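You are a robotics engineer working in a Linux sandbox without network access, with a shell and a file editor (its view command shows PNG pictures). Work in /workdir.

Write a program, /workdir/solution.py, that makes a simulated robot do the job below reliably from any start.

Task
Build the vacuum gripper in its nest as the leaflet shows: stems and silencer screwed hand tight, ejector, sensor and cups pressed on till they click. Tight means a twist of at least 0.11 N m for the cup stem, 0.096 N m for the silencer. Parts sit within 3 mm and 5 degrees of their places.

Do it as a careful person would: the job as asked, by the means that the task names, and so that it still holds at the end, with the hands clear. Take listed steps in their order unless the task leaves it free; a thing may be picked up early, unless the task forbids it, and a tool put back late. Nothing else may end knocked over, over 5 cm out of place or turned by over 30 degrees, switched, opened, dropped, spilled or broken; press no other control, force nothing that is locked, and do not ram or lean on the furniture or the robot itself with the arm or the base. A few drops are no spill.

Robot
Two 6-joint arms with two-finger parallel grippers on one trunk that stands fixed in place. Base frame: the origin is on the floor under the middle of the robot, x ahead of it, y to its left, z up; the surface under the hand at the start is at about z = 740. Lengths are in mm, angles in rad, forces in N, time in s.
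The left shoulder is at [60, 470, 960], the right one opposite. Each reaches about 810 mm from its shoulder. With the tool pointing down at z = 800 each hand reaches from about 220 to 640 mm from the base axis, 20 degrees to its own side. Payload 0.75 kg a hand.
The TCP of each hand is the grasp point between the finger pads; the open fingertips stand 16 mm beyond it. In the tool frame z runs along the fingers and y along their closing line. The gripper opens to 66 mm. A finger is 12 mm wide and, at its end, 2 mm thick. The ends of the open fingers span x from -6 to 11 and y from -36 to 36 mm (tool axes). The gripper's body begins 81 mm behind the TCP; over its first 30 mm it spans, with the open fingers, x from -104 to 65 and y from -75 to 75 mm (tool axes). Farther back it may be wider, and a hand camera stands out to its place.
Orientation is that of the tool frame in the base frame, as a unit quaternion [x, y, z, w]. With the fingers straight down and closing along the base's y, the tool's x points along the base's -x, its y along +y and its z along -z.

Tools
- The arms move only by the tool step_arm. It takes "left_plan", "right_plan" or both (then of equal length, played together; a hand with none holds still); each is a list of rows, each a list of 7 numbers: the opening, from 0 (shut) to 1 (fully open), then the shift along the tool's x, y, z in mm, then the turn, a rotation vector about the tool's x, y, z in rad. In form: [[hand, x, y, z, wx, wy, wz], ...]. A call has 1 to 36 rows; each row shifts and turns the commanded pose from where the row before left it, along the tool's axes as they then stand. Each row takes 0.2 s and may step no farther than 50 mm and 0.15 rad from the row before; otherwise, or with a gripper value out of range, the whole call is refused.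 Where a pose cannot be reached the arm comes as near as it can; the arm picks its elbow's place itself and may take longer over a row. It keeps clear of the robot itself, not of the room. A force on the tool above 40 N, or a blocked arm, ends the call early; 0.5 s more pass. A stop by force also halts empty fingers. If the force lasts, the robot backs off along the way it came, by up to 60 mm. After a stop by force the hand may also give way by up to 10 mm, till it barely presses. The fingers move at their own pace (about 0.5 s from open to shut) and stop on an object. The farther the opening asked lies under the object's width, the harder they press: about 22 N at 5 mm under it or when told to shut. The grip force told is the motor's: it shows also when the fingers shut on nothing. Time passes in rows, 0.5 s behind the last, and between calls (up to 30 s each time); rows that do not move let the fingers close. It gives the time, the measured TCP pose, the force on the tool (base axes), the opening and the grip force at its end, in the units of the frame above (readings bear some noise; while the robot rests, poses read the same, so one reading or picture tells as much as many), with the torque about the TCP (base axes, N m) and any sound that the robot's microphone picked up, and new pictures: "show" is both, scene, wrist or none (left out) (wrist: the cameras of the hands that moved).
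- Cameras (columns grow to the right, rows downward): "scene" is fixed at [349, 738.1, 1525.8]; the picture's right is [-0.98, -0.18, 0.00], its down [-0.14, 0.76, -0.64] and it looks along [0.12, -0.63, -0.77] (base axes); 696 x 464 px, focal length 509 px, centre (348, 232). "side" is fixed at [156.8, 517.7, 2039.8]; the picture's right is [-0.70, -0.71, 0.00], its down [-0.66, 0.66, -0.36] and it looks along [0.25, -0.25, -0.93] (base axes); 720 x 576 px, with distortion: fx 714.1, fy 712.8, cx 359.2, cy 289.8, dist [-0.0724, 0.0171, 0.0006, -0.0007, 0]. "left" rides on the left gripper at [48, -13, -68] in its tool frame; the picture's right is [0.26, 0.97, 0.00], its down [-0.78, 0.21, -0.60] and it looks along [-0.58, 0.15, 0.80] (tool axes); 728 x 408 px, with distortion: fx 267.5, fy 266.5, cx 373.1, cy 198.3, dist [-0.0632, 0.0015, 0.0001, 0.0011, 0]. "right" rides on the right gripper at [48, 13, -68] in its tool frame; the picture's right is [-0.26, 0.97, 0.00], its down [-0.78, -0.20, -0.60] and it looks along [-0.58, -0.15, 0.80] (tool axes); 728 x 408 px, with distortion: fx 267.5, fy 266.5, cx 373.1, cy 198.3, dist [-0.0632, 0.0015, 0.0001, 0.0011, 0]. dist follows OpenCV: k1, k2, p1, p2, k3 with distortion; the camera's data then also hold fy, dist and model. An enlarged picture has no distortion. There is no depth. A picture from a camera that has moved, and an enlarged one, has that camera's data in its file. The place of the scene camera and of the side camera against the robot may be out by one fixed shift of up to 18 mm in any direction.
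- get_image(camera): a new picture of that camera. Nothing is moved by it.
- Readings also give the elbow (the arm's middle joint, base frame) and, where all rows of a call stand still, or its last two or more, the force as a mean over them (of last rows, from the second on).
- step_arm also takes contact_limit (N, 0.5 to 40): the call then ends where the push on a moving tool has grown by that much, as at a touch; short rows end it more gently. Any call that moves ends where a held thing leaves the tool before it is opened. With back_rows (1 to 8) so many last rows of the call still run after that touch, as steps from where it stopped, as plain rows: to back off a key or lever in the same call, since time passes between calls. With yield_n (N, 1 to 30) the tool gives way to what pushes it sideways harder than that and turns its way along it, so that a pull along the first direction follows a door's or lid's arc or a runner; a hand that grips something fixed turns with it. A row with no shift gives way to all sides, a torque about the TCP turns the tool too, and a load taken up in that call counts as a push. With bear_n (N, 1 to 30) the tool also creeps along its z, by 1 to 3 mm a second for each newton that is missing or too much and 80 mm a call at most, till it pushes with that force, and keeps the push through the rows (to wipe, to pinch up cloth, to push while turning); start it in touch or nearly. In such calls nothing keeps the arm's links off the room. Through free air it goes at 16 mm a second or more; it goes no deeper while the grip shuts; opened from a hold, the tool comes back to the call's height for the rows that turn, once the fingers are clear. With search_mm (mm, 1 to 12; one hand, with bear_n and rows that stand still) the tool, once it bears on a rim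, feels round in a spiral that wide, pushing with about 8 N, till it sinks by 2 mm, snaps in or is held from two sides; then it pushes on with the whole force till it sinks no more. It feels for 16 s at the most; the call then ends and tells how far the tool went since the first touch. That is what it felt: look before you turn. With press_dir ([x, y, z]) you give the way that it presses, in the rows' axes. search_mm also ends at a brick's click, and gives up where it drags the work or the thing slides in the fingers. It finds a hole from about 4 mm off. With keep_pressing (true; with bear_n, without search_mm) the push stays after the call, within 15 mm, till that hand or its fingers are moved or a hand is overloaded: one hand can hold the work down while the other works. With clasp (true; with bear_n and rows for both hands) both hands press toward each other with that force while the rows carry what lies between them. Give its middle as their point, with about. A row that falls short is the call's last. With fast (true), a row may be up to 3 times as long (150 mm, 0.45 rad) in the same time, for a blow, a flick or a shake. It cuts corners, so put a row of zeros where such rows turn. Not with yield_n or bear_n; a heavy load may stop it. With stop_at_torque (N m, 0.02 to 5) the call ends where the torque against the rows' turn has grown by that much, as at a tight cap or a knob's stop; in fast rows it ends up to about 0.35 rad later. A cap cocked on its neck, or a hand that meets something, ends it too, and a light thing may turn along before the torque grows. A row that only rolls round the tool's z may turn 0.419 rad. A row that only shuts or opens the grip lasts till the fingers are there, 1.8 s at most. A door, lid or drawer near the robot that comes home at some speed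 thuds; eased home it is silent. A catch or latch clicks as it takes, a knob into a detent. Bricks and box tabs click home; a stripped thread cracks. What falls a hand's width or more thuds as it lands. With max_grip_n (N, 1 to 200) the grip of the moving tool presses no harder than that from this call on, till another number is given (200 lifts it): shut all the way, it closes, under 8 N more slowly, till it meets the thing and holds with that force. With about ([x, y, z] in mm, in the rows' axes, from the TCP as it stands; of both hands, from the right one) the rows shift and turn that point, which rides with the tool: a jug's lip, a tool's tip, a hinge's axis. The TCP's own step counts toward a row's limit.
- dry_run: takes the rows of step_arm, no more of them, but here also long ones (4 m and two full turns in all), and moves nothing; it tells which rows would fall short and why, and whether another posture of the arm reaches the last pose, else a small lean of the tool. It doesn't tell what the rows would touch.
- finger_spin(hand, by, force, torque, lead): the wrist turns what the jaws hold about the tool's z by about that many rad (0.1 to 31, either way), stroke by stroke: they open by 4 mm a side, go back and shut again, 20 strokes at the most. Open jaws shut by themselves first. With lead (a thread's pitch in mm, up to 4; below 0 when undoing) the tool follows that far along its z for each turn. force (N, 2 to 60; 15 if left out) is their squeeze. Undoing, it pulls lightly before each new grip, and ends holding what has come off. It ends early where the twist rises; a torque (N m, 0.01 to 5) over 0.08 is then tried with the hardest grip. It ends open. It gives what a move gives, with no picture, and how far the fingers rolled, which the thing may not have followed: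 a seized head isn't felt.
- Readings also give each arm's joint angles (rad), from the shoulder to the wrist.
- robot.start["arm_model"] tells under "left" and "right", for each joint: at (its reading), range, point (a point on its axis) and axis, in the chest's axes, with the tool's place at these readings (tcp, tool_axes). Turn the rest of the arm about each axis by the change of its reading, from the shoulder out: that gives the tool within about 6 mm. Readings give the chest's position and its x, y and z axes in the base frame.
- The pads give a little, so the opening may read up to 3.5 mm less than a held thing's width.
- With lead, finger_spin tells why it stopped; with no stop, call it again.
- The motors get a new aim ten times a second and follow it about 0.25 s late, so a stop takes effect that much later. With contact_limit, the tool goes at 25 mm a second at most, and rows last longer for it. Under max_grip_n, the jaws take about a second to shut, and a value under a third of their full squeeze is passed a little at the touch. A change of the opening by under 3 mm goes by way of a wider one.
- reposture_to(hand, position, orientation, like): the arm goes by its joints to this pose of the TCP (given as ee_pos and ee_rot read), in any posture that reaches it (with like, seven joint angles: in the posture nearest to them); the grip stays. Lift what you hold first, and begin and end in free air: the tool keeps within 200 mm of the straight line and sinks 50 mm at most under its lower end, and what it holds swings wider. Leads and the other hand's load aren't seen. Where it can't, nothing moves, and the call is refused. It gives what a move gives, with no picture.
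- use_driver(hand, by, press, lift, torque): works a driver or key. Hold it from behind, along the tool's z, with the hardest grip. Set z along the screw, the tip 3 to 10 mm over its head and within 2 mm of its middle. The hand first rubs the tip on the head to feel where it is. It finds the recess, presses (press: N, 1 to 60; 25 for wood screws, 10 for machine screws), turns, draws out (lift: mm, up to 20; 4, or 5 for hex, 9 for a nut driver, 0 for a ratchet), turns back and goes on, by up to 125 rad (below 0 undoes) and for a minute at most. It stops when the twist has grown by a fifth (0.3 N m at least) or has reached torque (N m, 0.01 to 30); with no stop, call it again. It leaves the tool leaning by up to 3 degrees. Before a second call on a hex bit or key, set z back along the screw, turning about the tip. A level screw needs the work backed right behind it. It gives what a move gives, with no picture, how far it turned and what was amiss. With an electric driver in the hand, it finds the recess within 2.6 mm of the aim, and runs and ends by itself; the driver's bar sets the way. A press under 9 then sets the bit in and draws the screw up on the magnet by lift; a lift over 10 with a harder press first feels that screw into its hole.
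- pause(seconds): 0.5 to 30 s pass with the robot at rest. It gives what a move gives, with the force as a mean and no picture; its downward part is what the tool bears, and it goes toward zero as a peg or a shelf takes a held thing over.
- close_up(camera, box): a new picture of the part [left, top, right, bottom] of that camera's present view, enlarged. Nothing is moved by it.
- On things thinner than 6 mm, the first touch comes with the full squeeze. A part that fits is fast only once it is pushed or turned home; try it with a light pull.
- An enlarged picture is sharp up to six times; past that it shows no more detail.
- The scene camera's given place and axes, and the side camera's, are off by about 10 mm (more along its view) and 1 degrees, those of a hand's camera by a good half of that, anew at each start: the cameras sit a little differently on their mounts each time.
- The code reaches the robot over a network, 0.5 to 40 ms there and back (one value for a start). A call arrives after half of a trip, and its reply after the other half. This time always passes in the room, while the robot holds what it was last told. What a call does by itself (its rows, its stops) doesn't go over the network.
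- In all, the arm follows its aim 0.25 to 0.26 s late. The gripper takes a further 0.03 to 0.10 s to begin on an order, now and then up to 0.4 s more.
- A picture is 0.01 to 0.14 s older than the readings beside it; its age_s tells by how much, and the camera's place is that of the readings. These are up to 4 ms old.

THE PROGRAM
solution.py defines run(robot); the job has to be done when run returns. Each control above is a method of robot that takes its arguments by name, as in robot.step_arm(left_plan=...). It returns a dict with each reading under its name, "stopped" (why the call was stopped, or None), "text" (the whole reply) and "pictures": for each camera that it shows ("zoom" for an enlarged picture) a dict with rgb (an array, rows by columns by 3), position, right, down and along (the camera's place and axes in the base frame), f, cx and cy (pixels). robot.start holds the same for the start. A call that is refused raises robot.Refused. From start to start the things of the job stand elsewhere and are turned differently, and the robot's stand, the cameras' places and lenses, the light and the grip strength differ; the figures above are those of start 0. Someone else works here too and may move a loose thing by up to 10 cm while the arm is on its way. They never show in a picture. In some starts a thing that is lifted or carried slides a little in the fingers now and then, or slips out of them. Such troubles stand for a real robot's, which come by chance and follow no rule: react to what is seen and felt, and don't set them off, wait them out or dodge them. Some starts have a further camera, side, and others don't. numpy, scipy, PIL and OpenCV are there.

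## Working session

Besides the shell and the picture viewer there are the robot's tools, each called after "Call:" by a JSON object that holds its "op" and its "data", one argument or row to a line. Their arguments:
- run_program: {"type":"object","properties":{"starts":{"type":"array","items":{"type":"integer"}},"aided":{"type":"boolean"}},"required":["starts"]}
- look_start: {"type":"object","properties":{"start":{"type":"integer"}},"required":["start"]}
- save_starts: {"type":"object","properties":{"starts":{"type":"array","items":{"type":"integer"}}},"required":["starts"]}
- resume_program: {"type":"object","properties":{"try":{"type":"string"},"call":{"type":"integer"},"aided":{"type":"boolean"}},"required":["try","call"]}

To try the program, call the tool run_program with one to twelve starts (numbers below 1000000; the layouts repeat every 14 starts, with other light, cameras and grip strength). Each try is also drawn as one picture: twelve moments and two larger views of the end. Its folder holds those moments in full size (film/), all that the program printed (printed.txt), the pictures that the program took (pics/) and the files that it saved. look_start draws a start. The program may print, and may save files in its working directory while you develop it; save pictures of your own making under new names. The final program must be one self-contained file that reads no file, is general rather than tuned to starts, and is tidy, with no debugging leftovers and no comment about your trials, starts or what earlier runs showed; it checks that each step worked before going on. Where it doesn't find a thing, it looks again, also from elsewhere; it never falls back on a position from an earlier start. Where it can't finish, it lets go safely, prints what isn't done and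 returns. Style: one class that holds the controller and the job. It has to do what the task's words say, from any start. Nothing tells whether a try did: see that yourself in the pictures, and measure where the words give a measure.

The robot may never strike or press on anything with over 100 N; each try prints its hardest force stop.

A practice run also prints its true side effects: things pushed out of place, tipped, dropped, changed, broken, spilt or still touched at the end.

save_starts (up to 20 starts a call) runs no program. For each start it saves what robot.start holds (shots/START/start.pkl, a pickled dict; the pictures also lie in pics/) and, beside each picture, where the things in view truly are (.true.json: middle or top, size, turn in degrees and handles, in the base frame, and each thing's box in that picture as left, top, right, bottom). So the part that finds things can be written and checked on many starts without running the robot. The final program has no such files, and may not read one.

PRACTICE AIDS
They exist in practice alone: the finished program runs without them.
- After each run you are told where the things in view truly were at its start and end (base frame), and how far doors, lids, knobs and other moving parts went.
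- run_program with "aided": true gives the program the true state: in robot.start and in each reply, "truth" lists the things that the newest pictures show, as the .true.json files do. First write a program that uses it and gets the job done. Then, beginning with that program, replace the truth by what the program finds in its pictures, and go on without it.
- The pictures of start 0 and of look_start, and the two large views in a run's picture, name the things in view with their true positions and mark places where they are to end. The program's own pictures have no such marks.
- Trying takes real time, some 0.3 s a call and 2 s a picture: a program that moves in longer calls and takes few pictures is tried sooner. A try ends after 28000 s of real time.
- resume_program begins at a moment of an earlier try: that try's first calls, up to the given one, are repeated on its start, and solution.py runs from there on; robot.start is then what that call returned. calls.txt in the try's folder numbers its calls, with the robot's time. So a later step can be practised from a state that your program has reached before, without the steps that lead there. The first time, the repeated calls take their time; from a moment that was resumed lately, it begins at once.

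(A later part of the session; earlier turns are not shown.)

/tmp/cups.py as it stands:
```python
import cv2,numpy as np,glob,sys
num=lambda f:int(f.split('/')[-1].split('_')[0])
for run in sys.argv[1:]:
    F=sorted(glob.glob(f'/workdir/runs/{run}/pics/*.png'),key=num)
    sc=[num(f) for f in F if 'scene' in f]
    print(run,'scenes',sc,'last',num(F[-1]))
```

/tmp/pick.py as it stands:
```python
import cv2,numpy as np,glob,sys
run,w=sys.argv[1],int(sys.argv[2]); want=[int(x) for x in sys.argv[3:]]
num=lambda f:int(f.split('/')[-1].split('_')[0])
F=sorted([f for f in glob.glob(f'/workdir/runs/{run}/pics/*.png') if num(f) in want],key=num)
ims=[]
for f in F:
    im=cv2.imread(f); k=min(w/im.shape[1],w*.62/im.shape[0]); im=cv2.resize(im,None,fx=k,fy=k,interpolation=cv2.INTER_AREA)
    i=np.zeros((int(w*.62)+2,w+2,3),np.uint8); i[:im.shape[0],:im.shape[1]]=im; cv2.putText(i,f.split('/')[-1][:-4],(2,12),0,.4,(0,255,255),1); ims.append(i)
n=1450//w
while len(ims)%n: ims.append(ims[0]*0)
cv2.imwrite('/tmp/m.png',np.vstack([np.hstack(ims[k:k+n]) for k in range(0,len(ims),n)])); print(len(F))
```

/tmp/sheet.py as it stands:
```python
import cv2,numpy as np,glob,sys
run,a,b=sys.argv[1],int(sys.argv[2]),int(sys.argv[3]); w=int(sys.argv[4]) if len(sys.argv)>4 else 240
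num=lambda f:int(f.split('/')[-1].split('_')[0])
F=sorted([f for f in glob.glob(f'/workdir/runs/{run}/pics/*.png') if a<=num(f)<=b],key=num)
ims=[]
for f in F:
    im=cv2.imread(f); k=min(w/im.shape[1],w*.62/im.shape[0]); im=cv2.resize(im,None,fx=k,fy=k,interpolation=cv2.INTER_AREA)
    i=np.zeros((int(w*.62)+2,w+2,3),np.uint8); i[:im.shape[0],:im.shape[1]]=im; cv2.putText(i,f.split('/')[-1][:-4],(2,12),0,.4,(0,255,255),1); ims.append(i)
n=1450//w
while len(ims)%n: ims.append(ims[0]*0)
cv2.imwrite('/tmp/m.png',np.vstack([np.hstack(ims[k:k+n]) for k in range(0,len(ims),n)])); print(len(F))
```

Call:
{"op": "run_program", "data": {
  "starts": [63,60,64,66,53,41,42,43,44,45,47,77]
}}

```text
start 63: the program ran to its end; ended at 1955 s after 1471 calls; force stops 1, the hardest at 40 N; side effects: none; picture: runs/051_start63/film.png
truly, at the start (base frame, mm): silencer middle [557.0, 320.0, 770.0], turned -115.0 degrees; ejector cartridge middle [579.0, 369.0, 764.0], turned -115.0 degrees; vacuum sensor middle [534.0, 271.0, 766.0], turned -115.0 degrees; cup stem middle [358.0, 303.0, 771.0], turned -57.0 degrees; cup stem middle [385.0, 263.0, 771.0], turned -57.0 degrees; cup stem middle [411.0, 223.0, 771.0], turned -57.0 degrees; cup stem middle [438.0, 183.0, 771.0], turned -57.0 degrees; suction cup middle [416.0, -57.0, 773.0], turned -74.0 degrees; suction cup middle [435.0, -120.0, 773.0], turned -74.0 degrees; suction cup middle [454.0, -184.0, 773.0], turned -74.0 degrees; suction cup middle [472.0, -247.0, 773.0], turned -74.0 degrees; cup holder middle [444.0, -152.0, 752.0], turned -74.0 degrees; stem holder middle [398.0, 243.0, 749.0], turned -57.0 degrees; gripper frame middle [574.0, 100.0, 771.0], turned -90.0 degrees
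truly, at the end (base frame, mm): silencer middle [574.0, 100.0, 806.0], turned -136.0 degrees; ejector cartridge middle [575.0, 143.0, 800.0], turned -156.0 degrees; vacuum sensor middle [573.0, 57.0, 802.0], turned -65.0 degrees; cup stem middle [526.0, 179.0, 807.0], turned 75.0 degrees; cup stem middle [624.0, 177.0, 807.0], turned 3.0 degrees; cup stem middle [524.0, 23.0, 807.0], turned 7.0 degrees; cup stem middle [622.0, 21.0, 807.0], turned -27.0 degrees; suction cup middle [622.0, 21.0, 833.0], turned -10.0 degrees; suction cup middle [524.0, 23.0, 833.0], turned -26.0 degrees; suction cup middle [624.0, 177.0, 833.0], turned -33.0 degrees; suction cup middle [526.0, 179.0, 833.0], turned -10.0 degrees; stem holder middle [404.0, 241.0, 749.0], turned -59.0 degrees; fittings holder middle [562.0, 318.0, 749.0], turned -109.0 degrees; cup holder middle [444.0, -152.0, 752.0], turned -74.0 degrees
Trouble: the stem is not seen in the fingers
Trouble: the stem is not seen in the fingers
Trouble: the left arm stopped: stopped in row 22 (left hand): the force on the tool passed its limit at 40 N (the readings are from after the stop); the commanded pose is now the measured one
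Trouble: the fingers missed the stem
The vacuum gripper is built.

start 60: the program ran to its end; ended at 1191 s after 805 calls; force stops 0; side effects: none; picture: runs/051_start60/film.png
truly, at the start (base frame, mm): silencer middle [624.0, 415.0, 770.0], turned -90.0 degrees; ejector cartridge middle [624.0, 469.0, 764.0], turned -90.0 degrees; vacuum sensor middle [624.0, 361.0, 766.0], turned -90.0 degrees; cup stem middle [443.0, 463.0, 771.0], turned -59.0 degrees; cup stem middle [468.0, 422.0, 771.0], turned -59.0 degrees; cup stem middle [492.0, 381.0, 771.0], turned -59.0 degrees; cup stem middle [517.0, 340.0, 771.0], turned -59.0 degrees; suction cup middle [373.0, 39.0, 773.0], turned -70.0 degrees; suction cup middle [396.0, -23.0, 773.0], turned -70.0 degrees; suction cup middle [418.0, -86.0, 773.0], turned -70.0 degrees; suction cup middle [441.0, -148.0, 773.0], turned -70.0 degrees; cup holder middle [407.0, -54.0, 752.0], turned -70.0 degrees; stem holder middle [480.0, 401.0, 749.0], turned -59.0 degrees; gripper frame middle [574.0, 150.0, 771.0], turned -90.0 degrees; fittings holder middle [624.0, 415.0, 749.0], turned -90.0 degrees
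truly, at the end (base frame, mm): silencer middle [574.0, 149.0, 806.0], turned -119.0 degrees; ejector cartridge middle [574.0, 192.0, 800.0], turned -155.0 degrees; vacuum sensor middle [574.0, 106.0, 802.0], turned -148.0 degrees; cup stem middle [525.0, 227.0, 807.0], turned -84.0 degrees; cup stem middle [525.0, 71.0, 807.0], turned -76.0 degrees; cup stem middle [623.0, 71.0, 807.0], turned -32.0 degrees; cup stem middle [623.0, 227.0, 807.0], turned -67.0 degrees; suction cup middle [623.0, 227.0, 833.0], turned -42.0 degrees; suction cup middle [623.0, 71.0, 833.0], turned -20.0 degrees; suction cup middle [525.0, 71.0, 833.0], turned -62.0 degrees; suction cup middle [525.0, 227.0, 833.0], turned -13.0 degrees; stem holder middle [480.0, 402.0, 749.0], turned -59.0 degrees; fittings holder middle [625.0, 414.0, 749.0], turned -91.0 degrees
The vacuum gripper is built.

start 64: the program ran to its end; ended at 1214 s after 843 calls; force stops 0; side effects: none; picture: runs/051_start64/film.png
truly, at the start (base frame, mm): silencer middle [595.0, 383.0, 770.0], turned -89.0 degrees; ejector cartridge middle [594.0, 437.0, 764.0], turned -89.0 degrees; vacuum sensor middle [597.0, 329.0, 766.0], turned -89.0 degrees; cup stem middle [495.0, 444.0, 771.0], turned -103.0 degrees; cup stem middle [485.0, 397.0, 771.0], turned -103.0 degrees; cup stem middle [474.0, 350.0, 771.0], turned -103.0 degrees; cup stem middle [463.0, 303.0, 771.0], turned -103.0 degrees; suction cup middle [506.0, -37.0, 773.0], turned -103.0 degrees; suction cup middle [491.0, -101.0, 773.0], turned -103.0 degrees; suction cup middle [477.0, -166.0, 773.0], turned -103.0 degrees; suction cup middle [462.0, -230.0, 773.0], turned -103.0 degrees; cup holder middle [484.0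, -133.0, 752.0], turned -103.0 degrees; stem holder middle [479.0, 374.0, 749.0], turned -103.0 degrees; fittings holder middle [595.0, 383.0, 749.0], turned -89.0 degrees; gripper frame middle [574.0, 150.0, 771.0], turned -90.0 degrees
truly, at the end (base frame, mm): silencer middle [574.0, 150.0, 806.0], turned -118.0 degrees; ejector cartridge middle [574.0, 193.0, 800.0], turned -144.0 degrees; vacuum sensor middle [575.0, 107.0, 802.0], turned -138.0 degrees; cup stem middle [524.0, 227.0, 807.0], turned -126.0 degrees; cup stem middle [526.0, 71.0, 807.0], turned -175.0 degrees; cup stem middle [624.0, 72.0, 807.0], turned -20.0 degrees; cup stem middle [622.0, 228.0, 807.0], turned -75.0 degrees; suction cup middle [624.0, 72.0, 833.0], turned -100.0 degrees; suction cup middle [622.0, 228.0, 833.0], turned -55.0 degrees; suction cup middle [526.0, 71.0, 833.0], turned -68.0 degrees; suction cup middle [524.0, 227.0, 833.0], turned -49.0 degrees; stem holder middle [479.0, 374.0, 749.0], turned -103.0 degrees; fittings holder middle [596.0, 384.0, 749.0], turned -89.0 degrees
The vacuum gripper is built.

start 66: the program ran to its end; ended at 1282 s after 898 calls; force stops 0; side effects: none; picture: runs/051_start66/film.png
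truly, at the start (base frame, mm): silencer middle [613.0, 367.0, 770.0], turned -55.0 degrees; ejector cartridge middle [582.0, 411.0, 764.0], turned -55.0 degrees; vacuum sensor middle [644.0, 322.0, 766.0], turned -55.0 degrees; cup stem middle [383.0, 393.0, 771.0], turned -78.0 degrees; cup stem middle [393.0, 346.0, 771.0], turned -78.0 degrees; cup stem middle [403.0, 299.0, 771.0], turned -78.0 degrees; cup stem middle [413.0, 252.0, 771.0], turned -78.0 degrees; suction cup middle [408.0, 97.0, 773.0], turned -89.0 degrees; suction cup middle [409.0, 31.0, 773.0], turned -89.0 degrees; suction cup middle [410.0, -35.0, 773.0], turned -89.0 degrees; suction cup middle [411.0, -101.0, 773.0], turned -89.0 degrees; cup holder middle [409.0, -2.0, 752.0], turned -89.0 degrees; stem holder middle [398.0, 323.0, 749.0], turned -78.0 degrees; gripper frame middle [574.0, 150.0, 771.0], turned -90.0 degrees; fittings holder middle [613.0, 367.0, 749.0], turned -55.0 degrees
truly, at the end (base frame, mm): silencer middle [574.0, 150.0, 806.0], turned -68.0 degrees; ejector cartridge middle [574.0, 192.0, 800.0], turned -109.0 degrees; vacuum sensor middle [574.0, 107.0, 802.0], turned -100.0 degrees; cup stem middle [525.0, 227.0, 807.0], turned -93.0 degrees; cup stem middle [526.0, 71.0, 807.0], turned -57.0 degrees; cup stem middle [623.0, 228.0, 807.0], turned -38.0 degrees; cup stem middle [624.0, 72.0, 807.0], turned -39.0 degrees; suction cup middle [525.0, 227.0, 833.0], turned -70.0 degrees; suction cup middle [624.0, 72.0, 833.0], turned -125.0 degrees; suction cup middle [623.0, 228.0, 833.0], turned -55.0 degrees; suction cup middle [526.0, 71.0, 833.0], turned -55.0 degrees; stem holder middle [398.0, 324.0, 749.0], turned -78.0 degrees; fittings holder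 middle [613.0, 366.0, 749.0], turned -55.0 degrees
The vacuum gripper is built.

start 53: the program ran to its end; ended at 977 s after 750 calls; force stops 0; side effects: none; picture: runs/051_start53/film.png
truly, at the start (base frame, mm): silencer middle [617.0, 442.0, 770.0], turned -109.0 degrees; ejector cartridge middle [635.0, 494.0, 764.0], turned -109.0 degrees; vacuum sensor middle [600.0, 391.0, 766.0], turned -109.0 degrees; cup stem middle [457.0, 489.0, 771.0], turned -78.0 degrees; cup stem middle [467.0, 442.0, 771.0], turned -78.0 degrees; cup stem middle [477.0, 395.0, 771.0], turned -78.0 degrees; cup stem middle [488.0, 348.0, 771.0], turned -78.0 degrees; suction cup middle [363.0, 5.0, 773.0], turned -72.0 degrees; suction cup middle [384.0, -58.0, 773.0], turned -72.0 degrees; suction cup middle [405.0, -121.0, 773.0], turned -72.0 degrees; suction cup middle [425.0, -183.0, 773.0], turned -72.0 degrees; cup holder middle [394.0, -89.0, 752.0], turned -72.0 degrees; stem holder middle [472.0, 418.0, 749.0], turned -78.0 degrees; gripper frame middle [524.0, 200.0, 771.0], turned -90.0 degrees; fittings holder middle [617.0, 442.0, 749.0], turned -109.0 degrees; leaflet middle [748.0, 126.0, 873.0], turned -86.0 degrees
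truly, at the end (base frame, mm): silencer middle [524.0, 200.0, 806.0], turned 179.0 degrees; ejector cartridge middle [525.0, 243.0, 800.0], turned 129.0 degrees; vacuum sensor middle [524.0, 157.0, 802.0], turned -135.0 degrees; cup stem middle [476.0, 278.0, 807.0], turned -115.0 degrees; cup stem middle [475.0, 122.0, 807.0], turned -93.0 degrees; cup stem middle [574.0, 277.0, 807.0], turned -73.0 degrees; cup stem middle [573.0, 121.0, 807.0], turned -33.0 degrees; suction cup middle [573.0, 121.0, 833.0], turned -51.0 degrees; suction cup middle [574.0, 277.0, 833.0], turned -34.0 degrees; suction cup middle [475.0, 122.0, 833.0], turned -148.0 degrees; suction cup middle [476.0, 278.0, 833.0], turned -111.0 degrees; stem holder middle [472.0, 419.0, 749.0], turned -78.0 degrees; fittings holder middle [619.0, 443.0, 749.0], turned -110.0 degrees; gripper frame middle [524.0, 200.0, 771.0], turned -90.0 degrees
The vacuum gripper is built.

start 41: the program ran to its end; ended at 1100 s after 818 calls; force stops 0; side effects: none; picture: runs/051_start41/film.png
truly, at the start (base frame, mm): silencer middle [584.0, 427.0, 770.0], turned -97.0 degrees; ejector cartridge middle [591.0, 480.0, 764.0], turned -97.0 degrees; vacuum sensor middle [577.0, 373.0, 766.0], turned -97.0 degrees; cup stem middle [455.0, 460.0, 771.0], turned -83.0 degrees; cup stem middle [461.0, 413.0, 771.0], turned -83.0 degrees; cup stem middle [467.0, 365.0, 771.0], turned -83.0 degrees; cup stem middle [473.0, 317.0, 771.0], turned -83.0 degrees; suction cup middle [496.0, -68.0, 773.0], turned -64.0 degrees; suction cup middle [525.0, -128.0, 773.0], turned -64.0 degrees; suction cup middle [554.0, -187.0, 773.0], turned -64.0 degrees; suction cup middle [583.0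, -246.0, 773.0], turned -64.0 degrees; cup holder middle [539.0, -157.0, 752.0], turned -64.0 degrees; gripper frame middle [524.0, 150.0, 771.0], turned -90.0 degrees; stem holder middle [464.0, 389.0, 749.0], turned -83.0 degrees; fittings holder middle [584.0, 427.0, 749.0], turned -97.0 degrees
truly, at the end (base frame, mm): silencer middle [524.0, 150.0, 806.0], turned -91.0 degrees; ejector cartridge middle [524.0, 193.0, 800.0], turned -136.0 degrees; vacuum sensor middle [524.0, 107.0, 802.0], turned -122.0 degrees; cup stem middle [475.0, 228.0, 807.0], turned -111.0 degrees; cup stem middle [573.0, 227.0, 807.0], turned -68.0 degrees; cup stem middle [475.0, 72.0, 807.0], turned -89.0 degrees; cup stem middle [573.0, 71.0, 807.0], turned -41.0 degrees; suction cup middle [573.0, 71.0, 833.0], turned -40.0 degrees; suction cup middle [475.0, 72.0, 833.0], turned -28.0 degrees; suction cup middle [573.0, 227.0, 833.0], turned -17.0 degrees; suction cup middle [475.0, 228.0, 833.0], turned -7.0 degrees; stem holder middle [463.0, 389.0, 749.0], turned -82.0 degrees; fittings holder middle [583.0, 428.0, 749.0], turned -97.0 degrees
The vacuum gripper is built.

start 42: the program ran to its end; ended at 1146 s after 912 calls; force stops 0; side effects: none; picture: runs/051_start42/film.png
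truly, at the start (base frame, mm): silencer middle [539.0, 382.0, 770.0], turned -95.0 degrees; ejector cartridge middle [544.0, 436.0, 764.0], turned -95.0 degrees; vacuum sensor middle [535.0, 329.0, 766.0], turned -95.0 degrees; cup stem middle [414.0, 479.0, 771.0], turned -101.0 degrees; cup stem middle [404.0, 432.0, 771.0], turned -101.0 degrees; cup stem middle [395.0, 385.0, 771.0], turned -101.0 degrees; cup stem middle [385.0, 337.0, 771.0], turned -101.0 degrees; suction cup middle [479.0, -10.0, 773.0], turned -76.0 degrees; suction cup middle [495.0, -74.0, 773.0], turned -76.0 degrees; suction cup middle [510.0, -138.0, 773.0], turned -76.0 degrees; suction cup middle [526.0, -202.0, 773.0], turned -76.0 degrees; cup holder middle [502.0, -106.0, 752.0], turned -76.0 degrees; gripper frame middle [524.0, 150.0, 771.0], turned -90.0 degrees; stem holder middle [399.0, 408.0, 749.0], turned -101.0 degrees; fittings holder middle [539.0, 382.0, 749.0], turned -95.0 degrees
truly, at the end (base frame, mm): silencer middle [524.0, 150.0, 806.0], turned -79.0 degrees; ejector cartridge middle [525.0, 193.0, 800.0], turned -137.0 degrees; vacuum sensor middle [524.0, 107.0, 802.0], turned -117.0 degrees; cup stem middle [573.0, 72.0, 807.0], turned -74.0 degrees; cup stem middle [475.0, 72.0, 807.0], turned 171.0 degrees; cup stem middle [574.0, 228.0, 807.0], turned -160.0 degrees; cup stem middle [476.0, 228.0, 807.0], turned -116.0 degrees; suction cup middle [573.0, 72.0, 833.0], turned -46.0 degrees; suction cup middle [475.0, 72.0, 833.0], turned -61.0 degrees; suction cup middle [574.0, 228.0, 833.0], turned -40.0 degrees; suction cup middle [476.0, 228.0, 833.0], turned -13.0 degrees; stem holder middle [401.0, 407.0, 749.0], turned -102.0 degrees;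 fittings holder middle [540.0, 383.0, 749.0], turned -95.0 degrees
The vacuum gripper is built.

start 43: the program ran to its end; ended at 1129 s after 868 calls; force stops 0; side effects: none; picture: runs/051_start43/film.png
truly, at the start (base frame, mm): silencer middle [630.0, 419.0, 770.0], turned -104.0 degrees; ejector cartridge middle [643.0, 472.0, 764.0], turned -104.0 degrees; vacuum sensor middle [618.0, 367.0, 766.0], turned -104.0 degrees; cup stem middle [455.0, 468.0, 771.0], turned -82.0 degrees; cup stem middle [462.0, 420.0, 771.0], turned -82.0 degrees; cup stem middle [468.0, 373.0, 771.0], turned -82.0 degrees; cup stem middle [475.0, 325.0, 771.0], turned -82.0 degrees; suction cup middle [596.0, -34.0, 773.0], turned -107.0 degrees; suction cup middle [576.0, -97.0, 773.0], turned -107.0 degrees; suction cup middle [557.0, -160.0, 773.0], turned -107.0 degrees; suction cup middle [537.0, -223.0, 773.0], turned -107.0 degrees; stem holder middle [465.0, 397.0, 749.0], turned -82.0 degrees; gripper frame middle [524.0, 150.0, 771.0], turned -90.0 degrees; cup holder middle [566.0, -129.0, 752.0], turned -107.0 degrees; fittings holder middle [630.0, 419.0, 749.0], turned -104.0 degrees
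truly, at the end (base frame, mm): silencer middle [524.0, 150.0, 806.0], turned 179.0 degrees; ejector cartridge middle [524.0, 193.0, 800.0], turned -110.0 degrees; vacuum sensor middle [524.0, 106.0, 802.0], turned -170.0 degrees; cup stem middle [476.0, 228.0, 807.0], turned -128.0 degrees; cup stem middle [574.0, 227.0, 807.0], turned -65.0 degrees; cup stem middle [573.0, 71.0, 807.0], turned -26.0 degrees; cup stem middle [475.0, 72.0, 807.0], turned -109.0 degrees; suction cup middle [475.0, 72.0, 833.0], turned -111.0 degrees; suction cup middle [573.0, 71.0, 833.0], turned -71.0 degrees; suction cup middle [574.0, 227.0, 833.0], turned -62.0 degrees; suction cup middle [476.0, 228.0, 833.0], turned -52.0 degrees; stem holder middle [464.0, 397.0, 749.0], turned -82.0 degrees; fittings holder middle [630.0, 419.0, 749.0], turned -104.0 degrees
The vacuum gripper is built.

start 44: the program ran to its end; ended at 1083 s after 813 calls; force stops 0; side effects: none; picture: runs/051_start44/film.png
truly, at the start (base frame, mm): silencer middle [584.0, 340.0, 770.0], turned -113.0 degrees; ejector cartridge middle [605.0, 390.0, 764.0], turned -113.0 degrees; vacuum sensor middle [563.0, 291.0, 766.0], turned -113.0 degrees; cup stem middle [434.0, 440.0, 771.0], turned -109.0 degrees; cup stem middle [419.0, 394.0, 771.0], turned -109.0 degrees; cup stem middle [404.0, 349.0, 771.0], turned -109.0 degrees; cup stem middle [389.0, 303.0, 771.0], turned -109.0 degrees; suction cup middle [555.0, -52.0, 773.0], turned -74.0 degrees; suction cup middle [573.0, -115.0, 773.0], turned -74.0 degrees; suction cup middle [591.0, -179.0, 773.0], turned -74.0 degrees; suction cup middle [609.0, -242.0, 773.0], turned -74.0 degrees; stem holder middle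 [411.0, 372.0, 749.0], turned -109.0 degrees; gripper frame middle [524.0, 150.0, 771.0], turned -90.0 degrees; fittings holder middle [584.0, 340.0, 749.0], turned -113.0 degrees; cup holder middle [582.0, -147.0, 752.0], turned -74.0 degrees
truly, at the end (base frame, mm): silencer middle [524.0, 150.0, 806.0], turned 169.0 degrees; ejector cartridge middle [524.0, 192.0, 800.0], turned -151.0 degrees; vacuum sensor middle [524.0, 106.0, 802.0], turned -108.0 degrees; cup stem middle [476.0, 228.0, 807.0], turned -134.0 degrees; cup stem middle [573.0, 227.0, 807.0], turned -174.0 degrees; cup stem middle [474.0, 72.0, 807.0], turned -85.0 degrees; cup stem middle [572.0, 71.0, 807.0], turned -142.0 degrees; suction cup middle [572.0, 71.0, 833.0], turned -49.0 degrees; suction cup middle [474.0, 72.0, 833.0], turned -25.0 degrees; suction cup middle [573.0, 227.0, 833.0], turned -49.0 degrees; suction cup middle [476.0, 228.0, 833.0], turned -14.0 degrees; stem holder middle [410.0, 373.0, 749.0], turned -109.0 degrees; fittings holder middle [582.0, 342.0, 749.0], turned -113.0 degrees
The vacuum gripper is built.

start 45: the program ran to its end; ended at 1217 s after 877 calls; force stops 0; side effects: none; picture: runs/051_start45/film.png
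truly, at the start (base frame, mm): silencer middle [550.0, 431.0, 770.0], turned -74.0 degrees; ejector cartridge middle [535.0, 483.0, 764.0], turned -74.0 degrees; vacuum sensor middle [565.0, 379.0, 766.0], turned -74.0 degrees; cup stem middle [381.0, 489.0, 771.0], turned -64.0 degrees; cup stem middle [402.0, 446.0, 771.0], turned -64.0 degrees; cup stem middle [424.0, 403.0, 771.0], turned -64.0 degrees; cup stem middle [445.0, 360.0, 771.0], turned -64.0 degrees; suction cup middle [608.0, -63.0, 773.0], turned -105.0 degrees; suction cup middle [591.0, -127.0, 773.0], turned -105.0 degrees; suction cup middle [574.0, -190.0, 773.0], turned -105.0 degrees; suction cup middle [557.0, -254.0, 773.0], turned -105.0 degrees; gripper frame middle [524.0, 150.0, 771.0], turned -90.0 degrees; cup holder middle [583.0, -159.0, 752.0], turned -105.0 degrees; stem holder middle [413.0, 425.0, 749.0], turned -64.0 degrees; fittings holder middle [550.0, 431.0, 749.0], turned -74.0 degrees
truly, at the end (base frame, mm): silencer middle [524.0, 150.0, 806.0], turned -95.0 degrees; ejector cartridge middle [525.0, 193.0, 800.0], turned 167.0 degrees; vacuum sensor middle [523.0, 107.0, 802.0], turned -119.0 degrees; cup stem middle [476.0, 229.0, 807.0], turned -97.0 degrees; cup stem middle [574.0, 227.0, 807.0], turned -65.0 degrees; cup stem middle [572.0, 71.0, 807.0], turned -23.0 degrees; cup stem middle [474.0, 73.0, 807.0], turned -91.0 degrees; suction cup middle [572.0, 71.0, 833.0], turned -72.0 degrees; suction cup middle [474.0, 73.0, 833.0], turned -68.0 degrees; suction cup middle [574.0, 227.0, 833.0], turned -49.0 degrees; suction cup middle [476.0, 229.0, 833.0], turned -58.0 degrees; stem holder middle [412.0, 425.0, 749.0], turned -64.0 degrees; fittings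 holder middle [550.0, 431.0, 749.0], turned -74.0 degrees
The vacuum gripper is built.

start 47: the program ran to its end; ended at 1228 s after 934 calls; force stops 0; side effects: none; picture: runs/051_start47/film.png
truly, at the start (base frame, mm): silencer middle [563.0, 366.0, 770.0], turned -88.0 degrees; ejector cartridge middle [561.0, 420.0, 764.0], turned -88.0 degrees; vacuum sensor middle [565.0, 312.0, 766.0], turned -88.0 degrees; cup stem middle [380.0, 479.0, 771.0], turned -56.0 degrees; cup stem middle [407.0, 439.0, 771.0], turned -56.0 degrees; cup stem middle [434.0, 400.0, 771.0], turned -56.0 degrees; cup stem middle [461.0, 360.0, 771.0], turned -56.0 degrees; suction cup middle [563.0, 0.0, 773.0], turned -83.0 degrees; suction cup middle [571.0, -66.0, 773.0], turned -83.0 degrees; suction cup middle [580.0, -131.0, 773.0], turned -83.0 degrees; suction cup middle [588.0, -197.0, 773.0], turned -83.0 degrees; stem holder middle [421.0, 420.0, 749.0], turned -56.0 degrees; gripper frame middle [524.0, 150.0, 771.0], turned -90.0 degrees; cup holder middle [576.0, -98.0, 752.0], turned -83.0 degrees; fittings holder middle [563.0, 366.0, 749.0], turned -88.0 degrees
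truly, at the end (base frame, mm): silencer middle [524.0, 150.0, 806.0], turned -80.0 degrees; ejector cartridge middle [525.0, 193.0, 800.0], turned -129.0 degrees; vacuum sensor middle [523.0, 107.0, 802.0], turned -143.0 degrees; cup stem middle [476.0, 229.0, 807.0], turned -87.0 degrees; cup stem middle [574.0, 227.0, 807.0], turned -65.0 degrees; cup stem middle [474.0, 73.0, 807.0], turned -89.0 degrees; cup stem middle [572.0, 71.0, 807.0], turned -23.0 degrees; suction cup middle [476.0, 229.0, 833.0], turned -59.0 degrees; suction cup middle [574.0, 227.0, 833.0], turned -32.0 degrees; suction cup middle [572.0, 71.0, 833.0], turned -25.0 degrees; suction cup middle [474.0, 73.0, 833.0], turned -44.0 degrees; stem holder middle [422.0, 419.0, 749.0], turned -56.0 degrees; fittings holder middle [562.0, 366.0, 749.0], turned -87.0 degrees
The vacuum gripper is built.

start 77: the program ran to its end; ended at 1416 s after 1069 calls; force stops 0; side effects: none; picture: runs/051_start77/film.png
truly, at the start (base frame, mm): silencer middle [556.0, 320.0, 770.0], turned -115.0 degrees; ejector cartridge middle [579.0, 369.0, 764.0], turned -115.0 degrees; vacuum sensor middle [534.0, 271.0, 766.0], turned -115.0 degrees; cup stem middle [358.0, 303.0, 771.0], turned -56.0 degrees; cup stem middle [385.0, 263.0, 771.0], turned -56.0 degrees; cup stem middle [411.0, 223.0, 771.0], turned -56.0 degrees; cup stem middle [438.0, 183.0, 771.0], turned -56.0 degrees; suction cup middle [416.0, -57.0, 773.0], turned -73.0 degrees; suction cup middle [435.0, -120.0, 773.0], turned -73.0 degrees; suction cup middle [454.0, -183.0, 773.0], turned -73.0 degrees; suction cup middle [472.0, -247.0, 773.0], turned -73.0 degrees; cup holder middle [444.0,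 -152.0, 752.0], turned -73.0 degrees; stem holder middle [398.0, 243.0, 749.0], turned -56.0 degrees; gripper frame middle [574.0, 100.0, 771.0], turned -90.0 degrees
truly, at the end (base frame, mm): silencer middle [574.0, 100.0, 806.0], turned -125.0 degrees; ejector cartridge middle [575.0, 143.0, 800.0], turned -147.0 degrees; vacuum sensor middle [574.0, 57.0, 802.0], turned -68.0 degrees; cup stem middle [526.0, 179.0, 807.0], turned -63.0 degrees; cup stem middle [622.0, 21.0, 807.0], turned -117.0 degrees; cup stem middle [524.0, 23.0, 807.0], turned -30.0 degrees; cup stem middle [624.0, 177.0, 807.0], turned -16.0 degrees; suction cup middle [622.0, 21.0, 833.0], turned -42.0 degrees; suction cup middle [524.0, 23.0, 833.0], turned -30.0 degrees; suction cup middle [624.0, 177.0, 833.0], turned -17.0 degrees; suction cup middle [526.0, 179.0, 833.0], turned -18.0 degrees; stem holder middle [398.0, 243.0, 749.0], turned -57.0 degrees; fittings holder middle [556.0, 320.0, 749.0], turned -115.0 degrees; cup holder middle [443.0, -152.0, 752.0], turned -74.0 degrees
Trouble: the stem is not in the fingers
The vacuum gripper is built.
```

```bash
cd /workdir; python3 /tmp/cups.py 051_start63 051_start77; python3 /tmp/sheet.py 051_start63 255 1130 120
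```

```text
051_start63 scenes [0, 3, 40, 143, 230, 314, 1156] last 1535
051_start77 scenes [0, 3, 40, 128, 198, 267, 688, 804] last 1128
116
```

View /tmp/m.png

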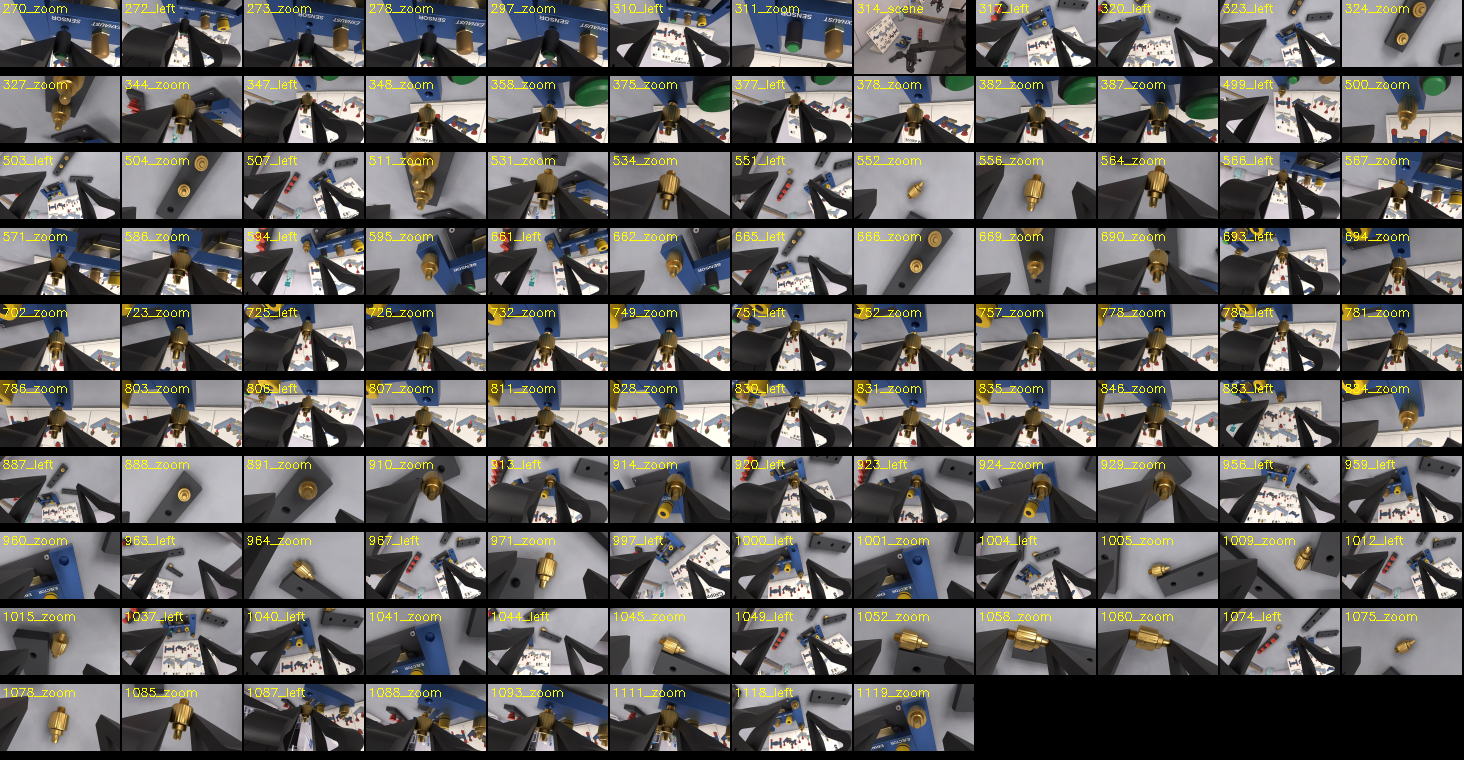

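```bash
cd /workdir; python3 /tmp/pick.py 051_start63 360 694 702 723 910 914 924 929 964; cp /tmp/m.png /tmp/m1.png; python3 /tmp/sheet.py 051_start77 268 690 120; python3 -c "
import cv2,numpy as np
a,b=cv2.imread('/tmp/m1.png'),cv2.imread('/tmp/m.png'); w=max(a.shape[1],b.shape[1]); p=lambda x:np.pad(x,((0,8),(0,w-x.shape[1]),(0,0))); cv2.imwrite('/tmp/m.png',np.vstack([p(a),p(b)]))"
```

```text
8
44
```

View /tmp/m.png

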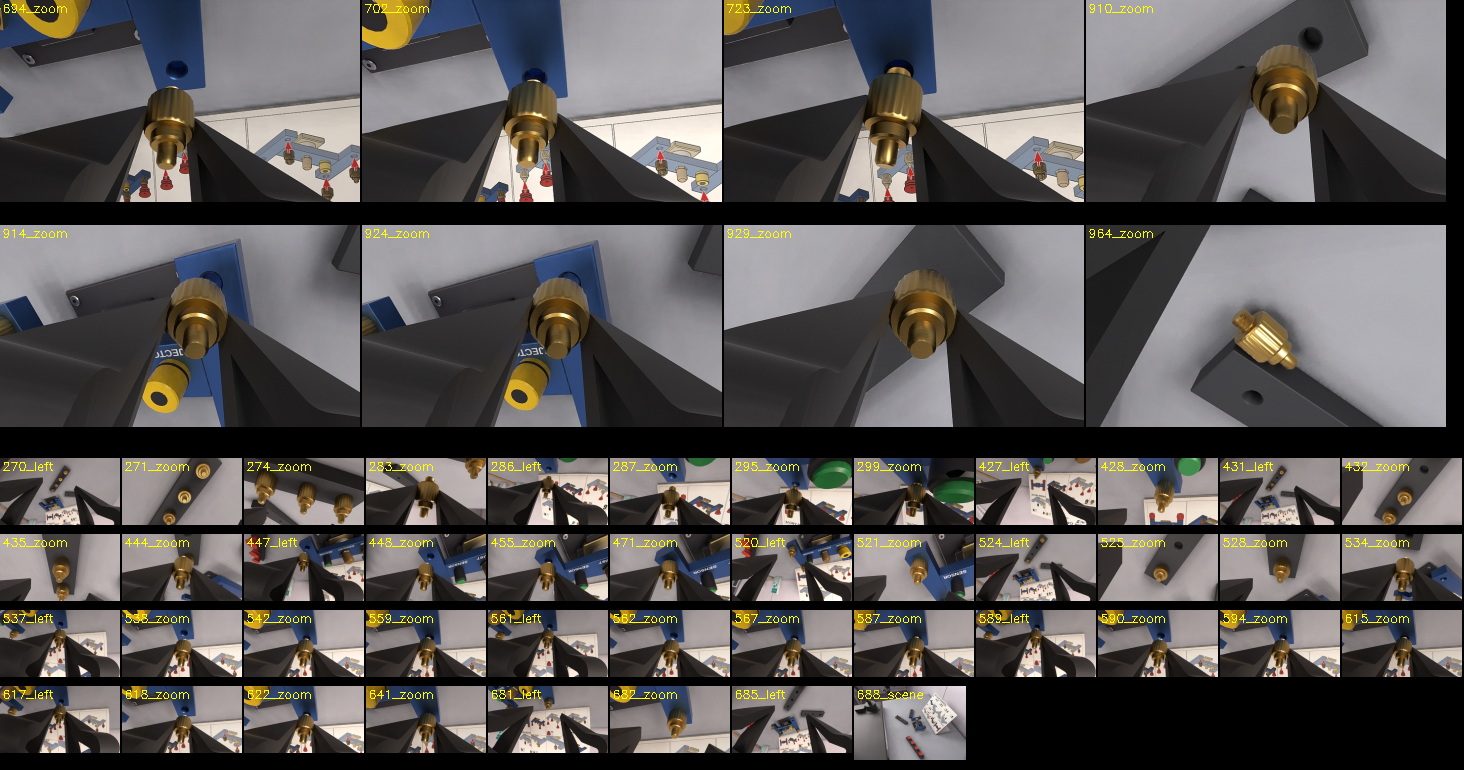

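```bash
cd /workdir; md5sum solution.py dev/frozen_3.py; python3 -m py_compile solution.py && echo ok; grep -nE "open\(|pickle|imwrite|truth|\.save\(" solution.py | head; ls -d */ ; ls tries 2>/dev/null | tail -15; cat /tmp/sheet.py
```

```text
4903c4a52ea7c6733f3b8112a8f2f652  solution.py
4903c4a52ea7c6733f3b8112a8f2f652  dev/frozen_3.py
ok
__pycache__/
dev/
logs/
pics/
runs/
shots/
start0/
view/
import cv2,numpy as np,glob,sys
run,a,b=sys.argv[1],int(sys.argv[2]),int(sys.argv[3]); w=int(sys.argv[4]) if len(sys.argv)>4 else 240
num=lambda f:int(f.split('/')[-1].split('_')[0])
F=sorted([f for f in glob.glob(f'/workdir/runs/{run}/pics/*.png') if a<=num(f)<=b],key=num)
ims=[]
for f in F:
    im=cv2.imread(f); k=min(w/im.shape[1],w*.62/im.shape[0]); im=cv2.resize(im,None,fx=k,fy=k,interpolation=cv2.INTER_AREA)
    i=np.zeros((int(w*.62)+2,w+2,3),np.uint8); i[:im.shape[0],:im.shape[1]]=im; cv2.putText(i,f.split('/')[-1][:-4],(2,12),0,.4,(0,255,255),1); ims.append(i)
n=1450//w
while len(ims)%n: ims.append(ims[0]*0)
cv2.imwrite('/tmp/m.png',np.vstack([np.hstack(ims[k:k+n]) for k in range(0,len(ims),n)])); print(len(F))
```

```bash
cd /workdir; ls runs | tail -14; R=$(ls runs | grep -E "051.*77$" | tail -1); echo $R; cat runs/$R/printed.txt | tail -20; python3 /tmp/sheet.py $R 688 804 240
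```

```text
050_start50
050_start52
051_start41
051_start42
051_start43
051_start44
051_start45
051_start47
051_start53
051_start60
051_start63
051_start64
051_start66
051_start77
051_start77
Trouble: the stem is not in the fingers
The vacuum gripper is built.
19
```

View /tmp/m.png

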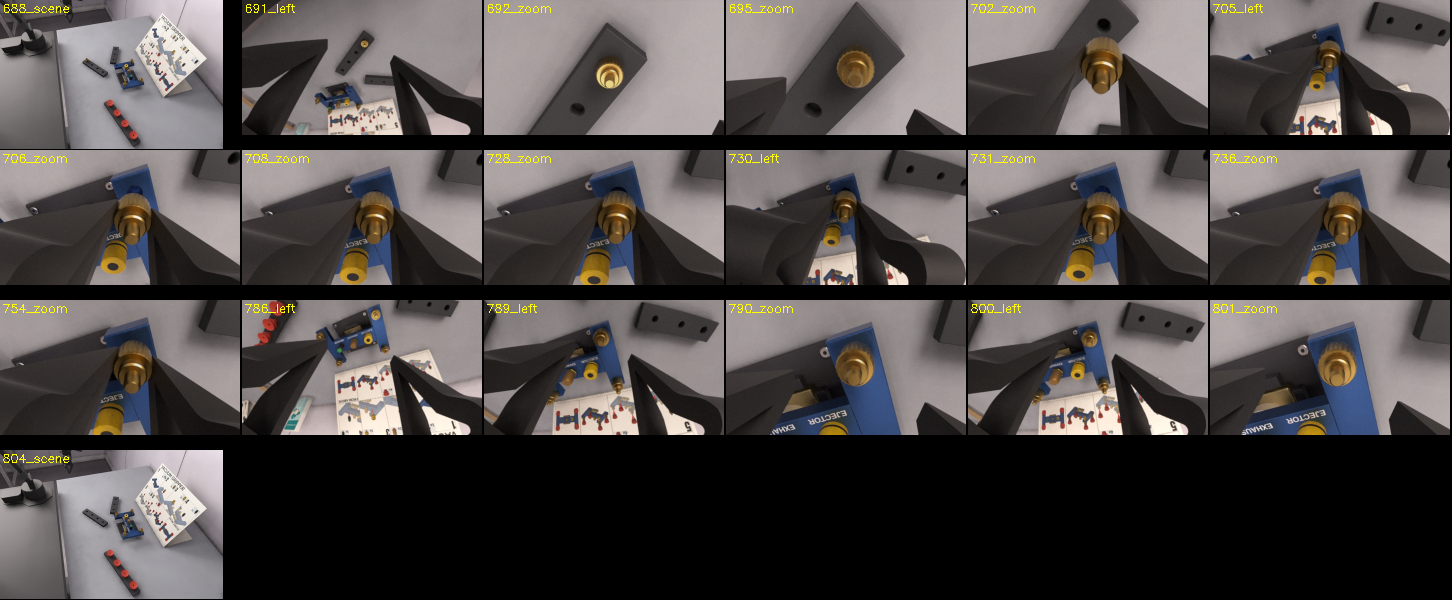

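```bash
cd /workdir; grep -n "not in the fingers" solution.py; awk '$1>=640 && $1<=830' runs/051_start77/calls.txt | cut -c1-170 | head -120
```

```text
1502:                    raise RuntimeError(f'the {kind.name} is not in the fingers')
640 923.2 s step_arm
641 923.3 s close_up
642 924.4 s step_arm
643 925.7 s step_arm
644 927.0 s step_arm
645 927.8 s step_arm
646 929.1 s step_arm
647 931.2 s step_arm
648 931.2 s close_up
649 932.1 s reposture_to
650 935.0 s step_arm
651 935.1 s get_image
652 935.2 s close_up
653 936.5 s step_arm
654 936.5 s close_up
655 937.6 s step_arm
656 938.3 s step_arm
657 939.0 s step_arm
658 939.8 s step_arm
659 940.5 s step_arm
660 941.2 s step_arm
661 942.0 s step_arm
662 942.7 s step_arm
663 943.4 s step_arm
664 944.1 s step_arm
665 944.9 s step_arm
666 945.6 s step_arm
667 946.3 s step_arm
668 947.2 s step_arm
669 948.2 s step_arm
670 949.1 s step_arm
671 950.0 s step_arm
672 951.0 s step_arm
673 951.9 s step_arm
674 951.9 s close_up
675 953.0 s step_arm
676 953.1 s get_image
677 953.1 s close_up
678 954.3 s step_arm
679 955.2 s step_arm
680 955.9 s step_arm
681 956.9 s step_arm
682 956.9 s close_up
683 957.8 s step_arm
684 958.6 s step_arm
685 959.3 s step_arm
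686 960.1 s step_arm
687 960.8 s step_arm
688 961.5 s step_arm
689 962.2 s step_arm
690 963.0 s step_arm
691 963.8 s step_arm
692 964.5 s step_arm
693 965.2 s step_arm
694 966.0 s step_arm
695 966.7 s step_arm
696 967.4 s step_arm
697 968.4 s step_arm
698 969.3 s step_arm
699 969.3 s close_up
700 972.2 s step_arm
701 975.7 s step_arm
702 979.5 s step_arm
703 983.0 s step_arm
704 986.7 s step_arm
705 990.3 s step_arm
706 994.2 s step_arm
707 997.7 s step_arm
708 1001.7 s step_arm
709 1005.2 s step_arm
710 1009.0 s step_arm
711 1012.5 s step_arm
712 1014.2 s step_arm
713 1015.4 s step_arm
714 1016.5 s step_arm
715 1017.6 s step_arm
716 1018.8 s step_arm
717 1022.3 s step_arm
718 1024.3 s step_arm
719 1025.5 s step_arm
720 1026.8 s step_arm
721 1027.9 s step_arm
722 1029.0 s step_arm
723 1032.6 s step_arm
724 1034.5 s step_arm
725 1035.7 s step_arm
726 1036.8 s step_arm
727 1039.9 s step_arm
728 1040.7 s reposture_to
729 1042.4 s step_arm
730 1042.4 s get_image
731 1044.0 s reposture_to
732 1045.5 s step_arm
733 1045.5 s get_image
734 1045.6 s close_up
735 1050.9 s step_arm
736 1051.7 s step_arm
737 1053.2 s step_arm
738 1055.1 s step_arm
739 1056.0 s step_arm
740 1057.6 s step_arm
741 1059.5 s step_arm
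742 1060.2 s reposture_to
743 1063.4 s step_arm
744 1063.4 s get_image
745 1063.5 s close_up
746 1064.8 s reposture_to
747 1068.0 s step_arm
748 1068.0 s get_image
749 1069.0 s reposture_to
750 1072.3 s step_arm
751 1072.3 s get_image
752 1072.5 s close_up
753 1073.7 s reposture_to
754 1077.0 s step_arm
755 1077.7 s reposture_to
756 1081.9 s step_arm
757 1081.9 s get_image
758 1082.1 s close_up
759 1083.2 s reposture_to
```

```bash
cd /workdir; sed -n 1470,1545p solution.py; ls runs/051_start77 runs/051_start77/film; grep -il "force" runs/051_start*/printed.txt; for d in runs/051_start*; do echo "$d: $(tr '\n' '|' < $d/printed.txt)"; done
```

```text
            arm.held.seated = self.press(arm, tip(), 3, 3)
            if not arm.held.seated:
                frame = self.see_mouth(arm, slot, frame)
                miss = apply(inv(frame) @ tool(arm), tip()) - mouth
                arm.held.seated = miss[2] < -1.8 and flat(miss) < 2
            if arm.held.seated:
                slot.seat = apply(frame, slot.at)
                return
            self.rise(arm, 9)
            frame = self.see_mouth(arm, slot)
        raise RuntimeError(f'the {kind.name} does not go in')

    def screw(self, arm, slot, way, most):
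        """Turn the part clockwise in strokes, by about that much at most, till the twist is well above what is asked.
        Tells whether it is."""
        kind, fast = slot.kind, bool(way.lean < 8 * DEG)

        def swing(start, end, opening, force):
            yaws = np.linspace(start, end, int(abs(end - start) / (.28 if fast else .14)) + 2)[1:]
            base = slot.seat + UP * np.clip(4 - slot.turned / TURN, 1, 4)
            poses = [standing(arm, base, yaw) if arm.held else gripping(kind, base, yaw, way.lean) for yaw in yaws]
            return [(q, opening, pushing(arm, q, kind.pad, force)) for q in (solve(arm, T) for T in poses)]

        start, limit = way.yaw if arm.held else way.high, slot.turned + most
        while True:
            steps = [(arm.aim, 0, 0)] * 3
            pieces = int((start - way.low) / (45 * DEG)) + 1 if slot.turned + start - way.low > 3.3 * TURN else 1
            yaws = np.linspace(start, way.low, pieces + 1)
            for a, b in zip(yaws, yaws[1:]):
                self.play(arm, steps + swing(a, b, 0, 1), False, fast)
                steps, slot.turned = [], slot.turned + a - b
                if arm.width < kind.radius:
                    raise RuntimeError(f'the {kind.name} is not in the fingers')
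                slot.twists.append(max(arm.twist - kind.tight - .025, 0) * (slot.turned > 3.3 * TURN))
                if sum(slot.twists[-6:]) > .09:
                    return True
            if slot.turned > limit:
                return False
            arm.held, start = None, way.high
            opening = [(arm.aim, 2 * kind.radius + GAP, 0)] * 2
            self.play(arm, opening + swing(way.low, way.high, None, 0), True, fast)

    def push_on(self, arm, top, way, most, travel):
        """Press on a place with the ends of the fingers. Tells whether something clicked."""
        ends, R, self.heard = np.array([3., 0., 16.]), facing(way.yaw, way.lean), ''
        self.travel(arm, pose(R, top + UP * 15 - R @ ends), 8)
        self.guide(arm, ends, top + UP, .6)
        clicked = self.press(arm, ends, most, travel)
        self.creep(arm, arm.q, 2)
        self.rise(arm, 30)
        return clicked

    def insert(self, arm, slot):
        """Fetch a part and put it in. From an awkward stance a thread is only started."""
        kind = slot.kind
        if not arm.held:
            self.fetch(slot)
        lean = np.arctan2(-arm.held.T[0, 2], -arm.held.T[2, 2])
        way = min(slot.ways, key=lambda way: abs(way.lean - lean))
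        slot.fast, slot.turned, slot.twists = False, 0, []
        self.engage(arm, slot, way)
        if kind.tight:
            slot.fast = self.screw(arm, slot, way, 6 * TURN if way.worth > slot.ways[0].worth - .5 else 0)
        else:
            slot.fast = self.press(arm, arm.held.T[:3, 3], kind.force, kind.mouth - kind.seat + kind.spigot + 2)
        self.let_go(arm)

    def drive_home(self, arm, slot):
        """Screw or press home a part that stands in its place."""
        kind, way = slot.kind, slot.ways[0]
        if kind.tight:
            goal = gripping(kind, slot.seat + 3 * UP, way.high, way.lean)
            self.move(arm, raised(goal, 32), 2 * kind.radius + GAP)
            self.guide(arm, PAD, apply(raised(goal, 32), PAD), 2.5)
            self.move(arm, goal, mm=8)
            slot.fast = self.screw(arm, slot, way, 6 * TURN)
runs/051_start77:
calls.txt
film
film.png
pics
printed.txt
solution.py

runs/051_start77/film:
00_0s.png
01_47s.png
02_96s.png
03_160s.png
04_237s.png
05_327s.png
06_528s.png
07_653s.png
08_806s.png
09_965s.png
10_1186s.png
11_1416s.png
runs/051_start63/printed.txt
runs/051_start41: The vacuum gripper is built.|
runs/051_start42: The vacuum gripper is built.|
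runs/051_start43: The vacuum gripper is built.|
runs/051_start44: The vacuum gripper is built.|
runs/051_start45: The vacuum gripper is built.|
runs/051_start47: The vacuum gripper is built.|
runs/051_start53: The vacuum gripper is built.|
runs/051_start60: The vacuum gripper is built.|
runs/051_start63: Trouble: the stem is not seen in the fingers|Trouble: the stem is not seen in the fingers|Trouble: the left arm stopped: stopped in row 22 (left hand): the force on the tool passed its limit at 40 N (the readings are from after the stop); the commanded pose is now the measured one|Trouble: the fingers missed the stem|The vacuum gripper is built.|
runs/051_start64: The vacuum gripper is built.|
runs/051_start66: The vacuum gripper is built.|
runs/051_start77: Trouble: the stem is not in the fingers|The vacuum gripper is built.|
```

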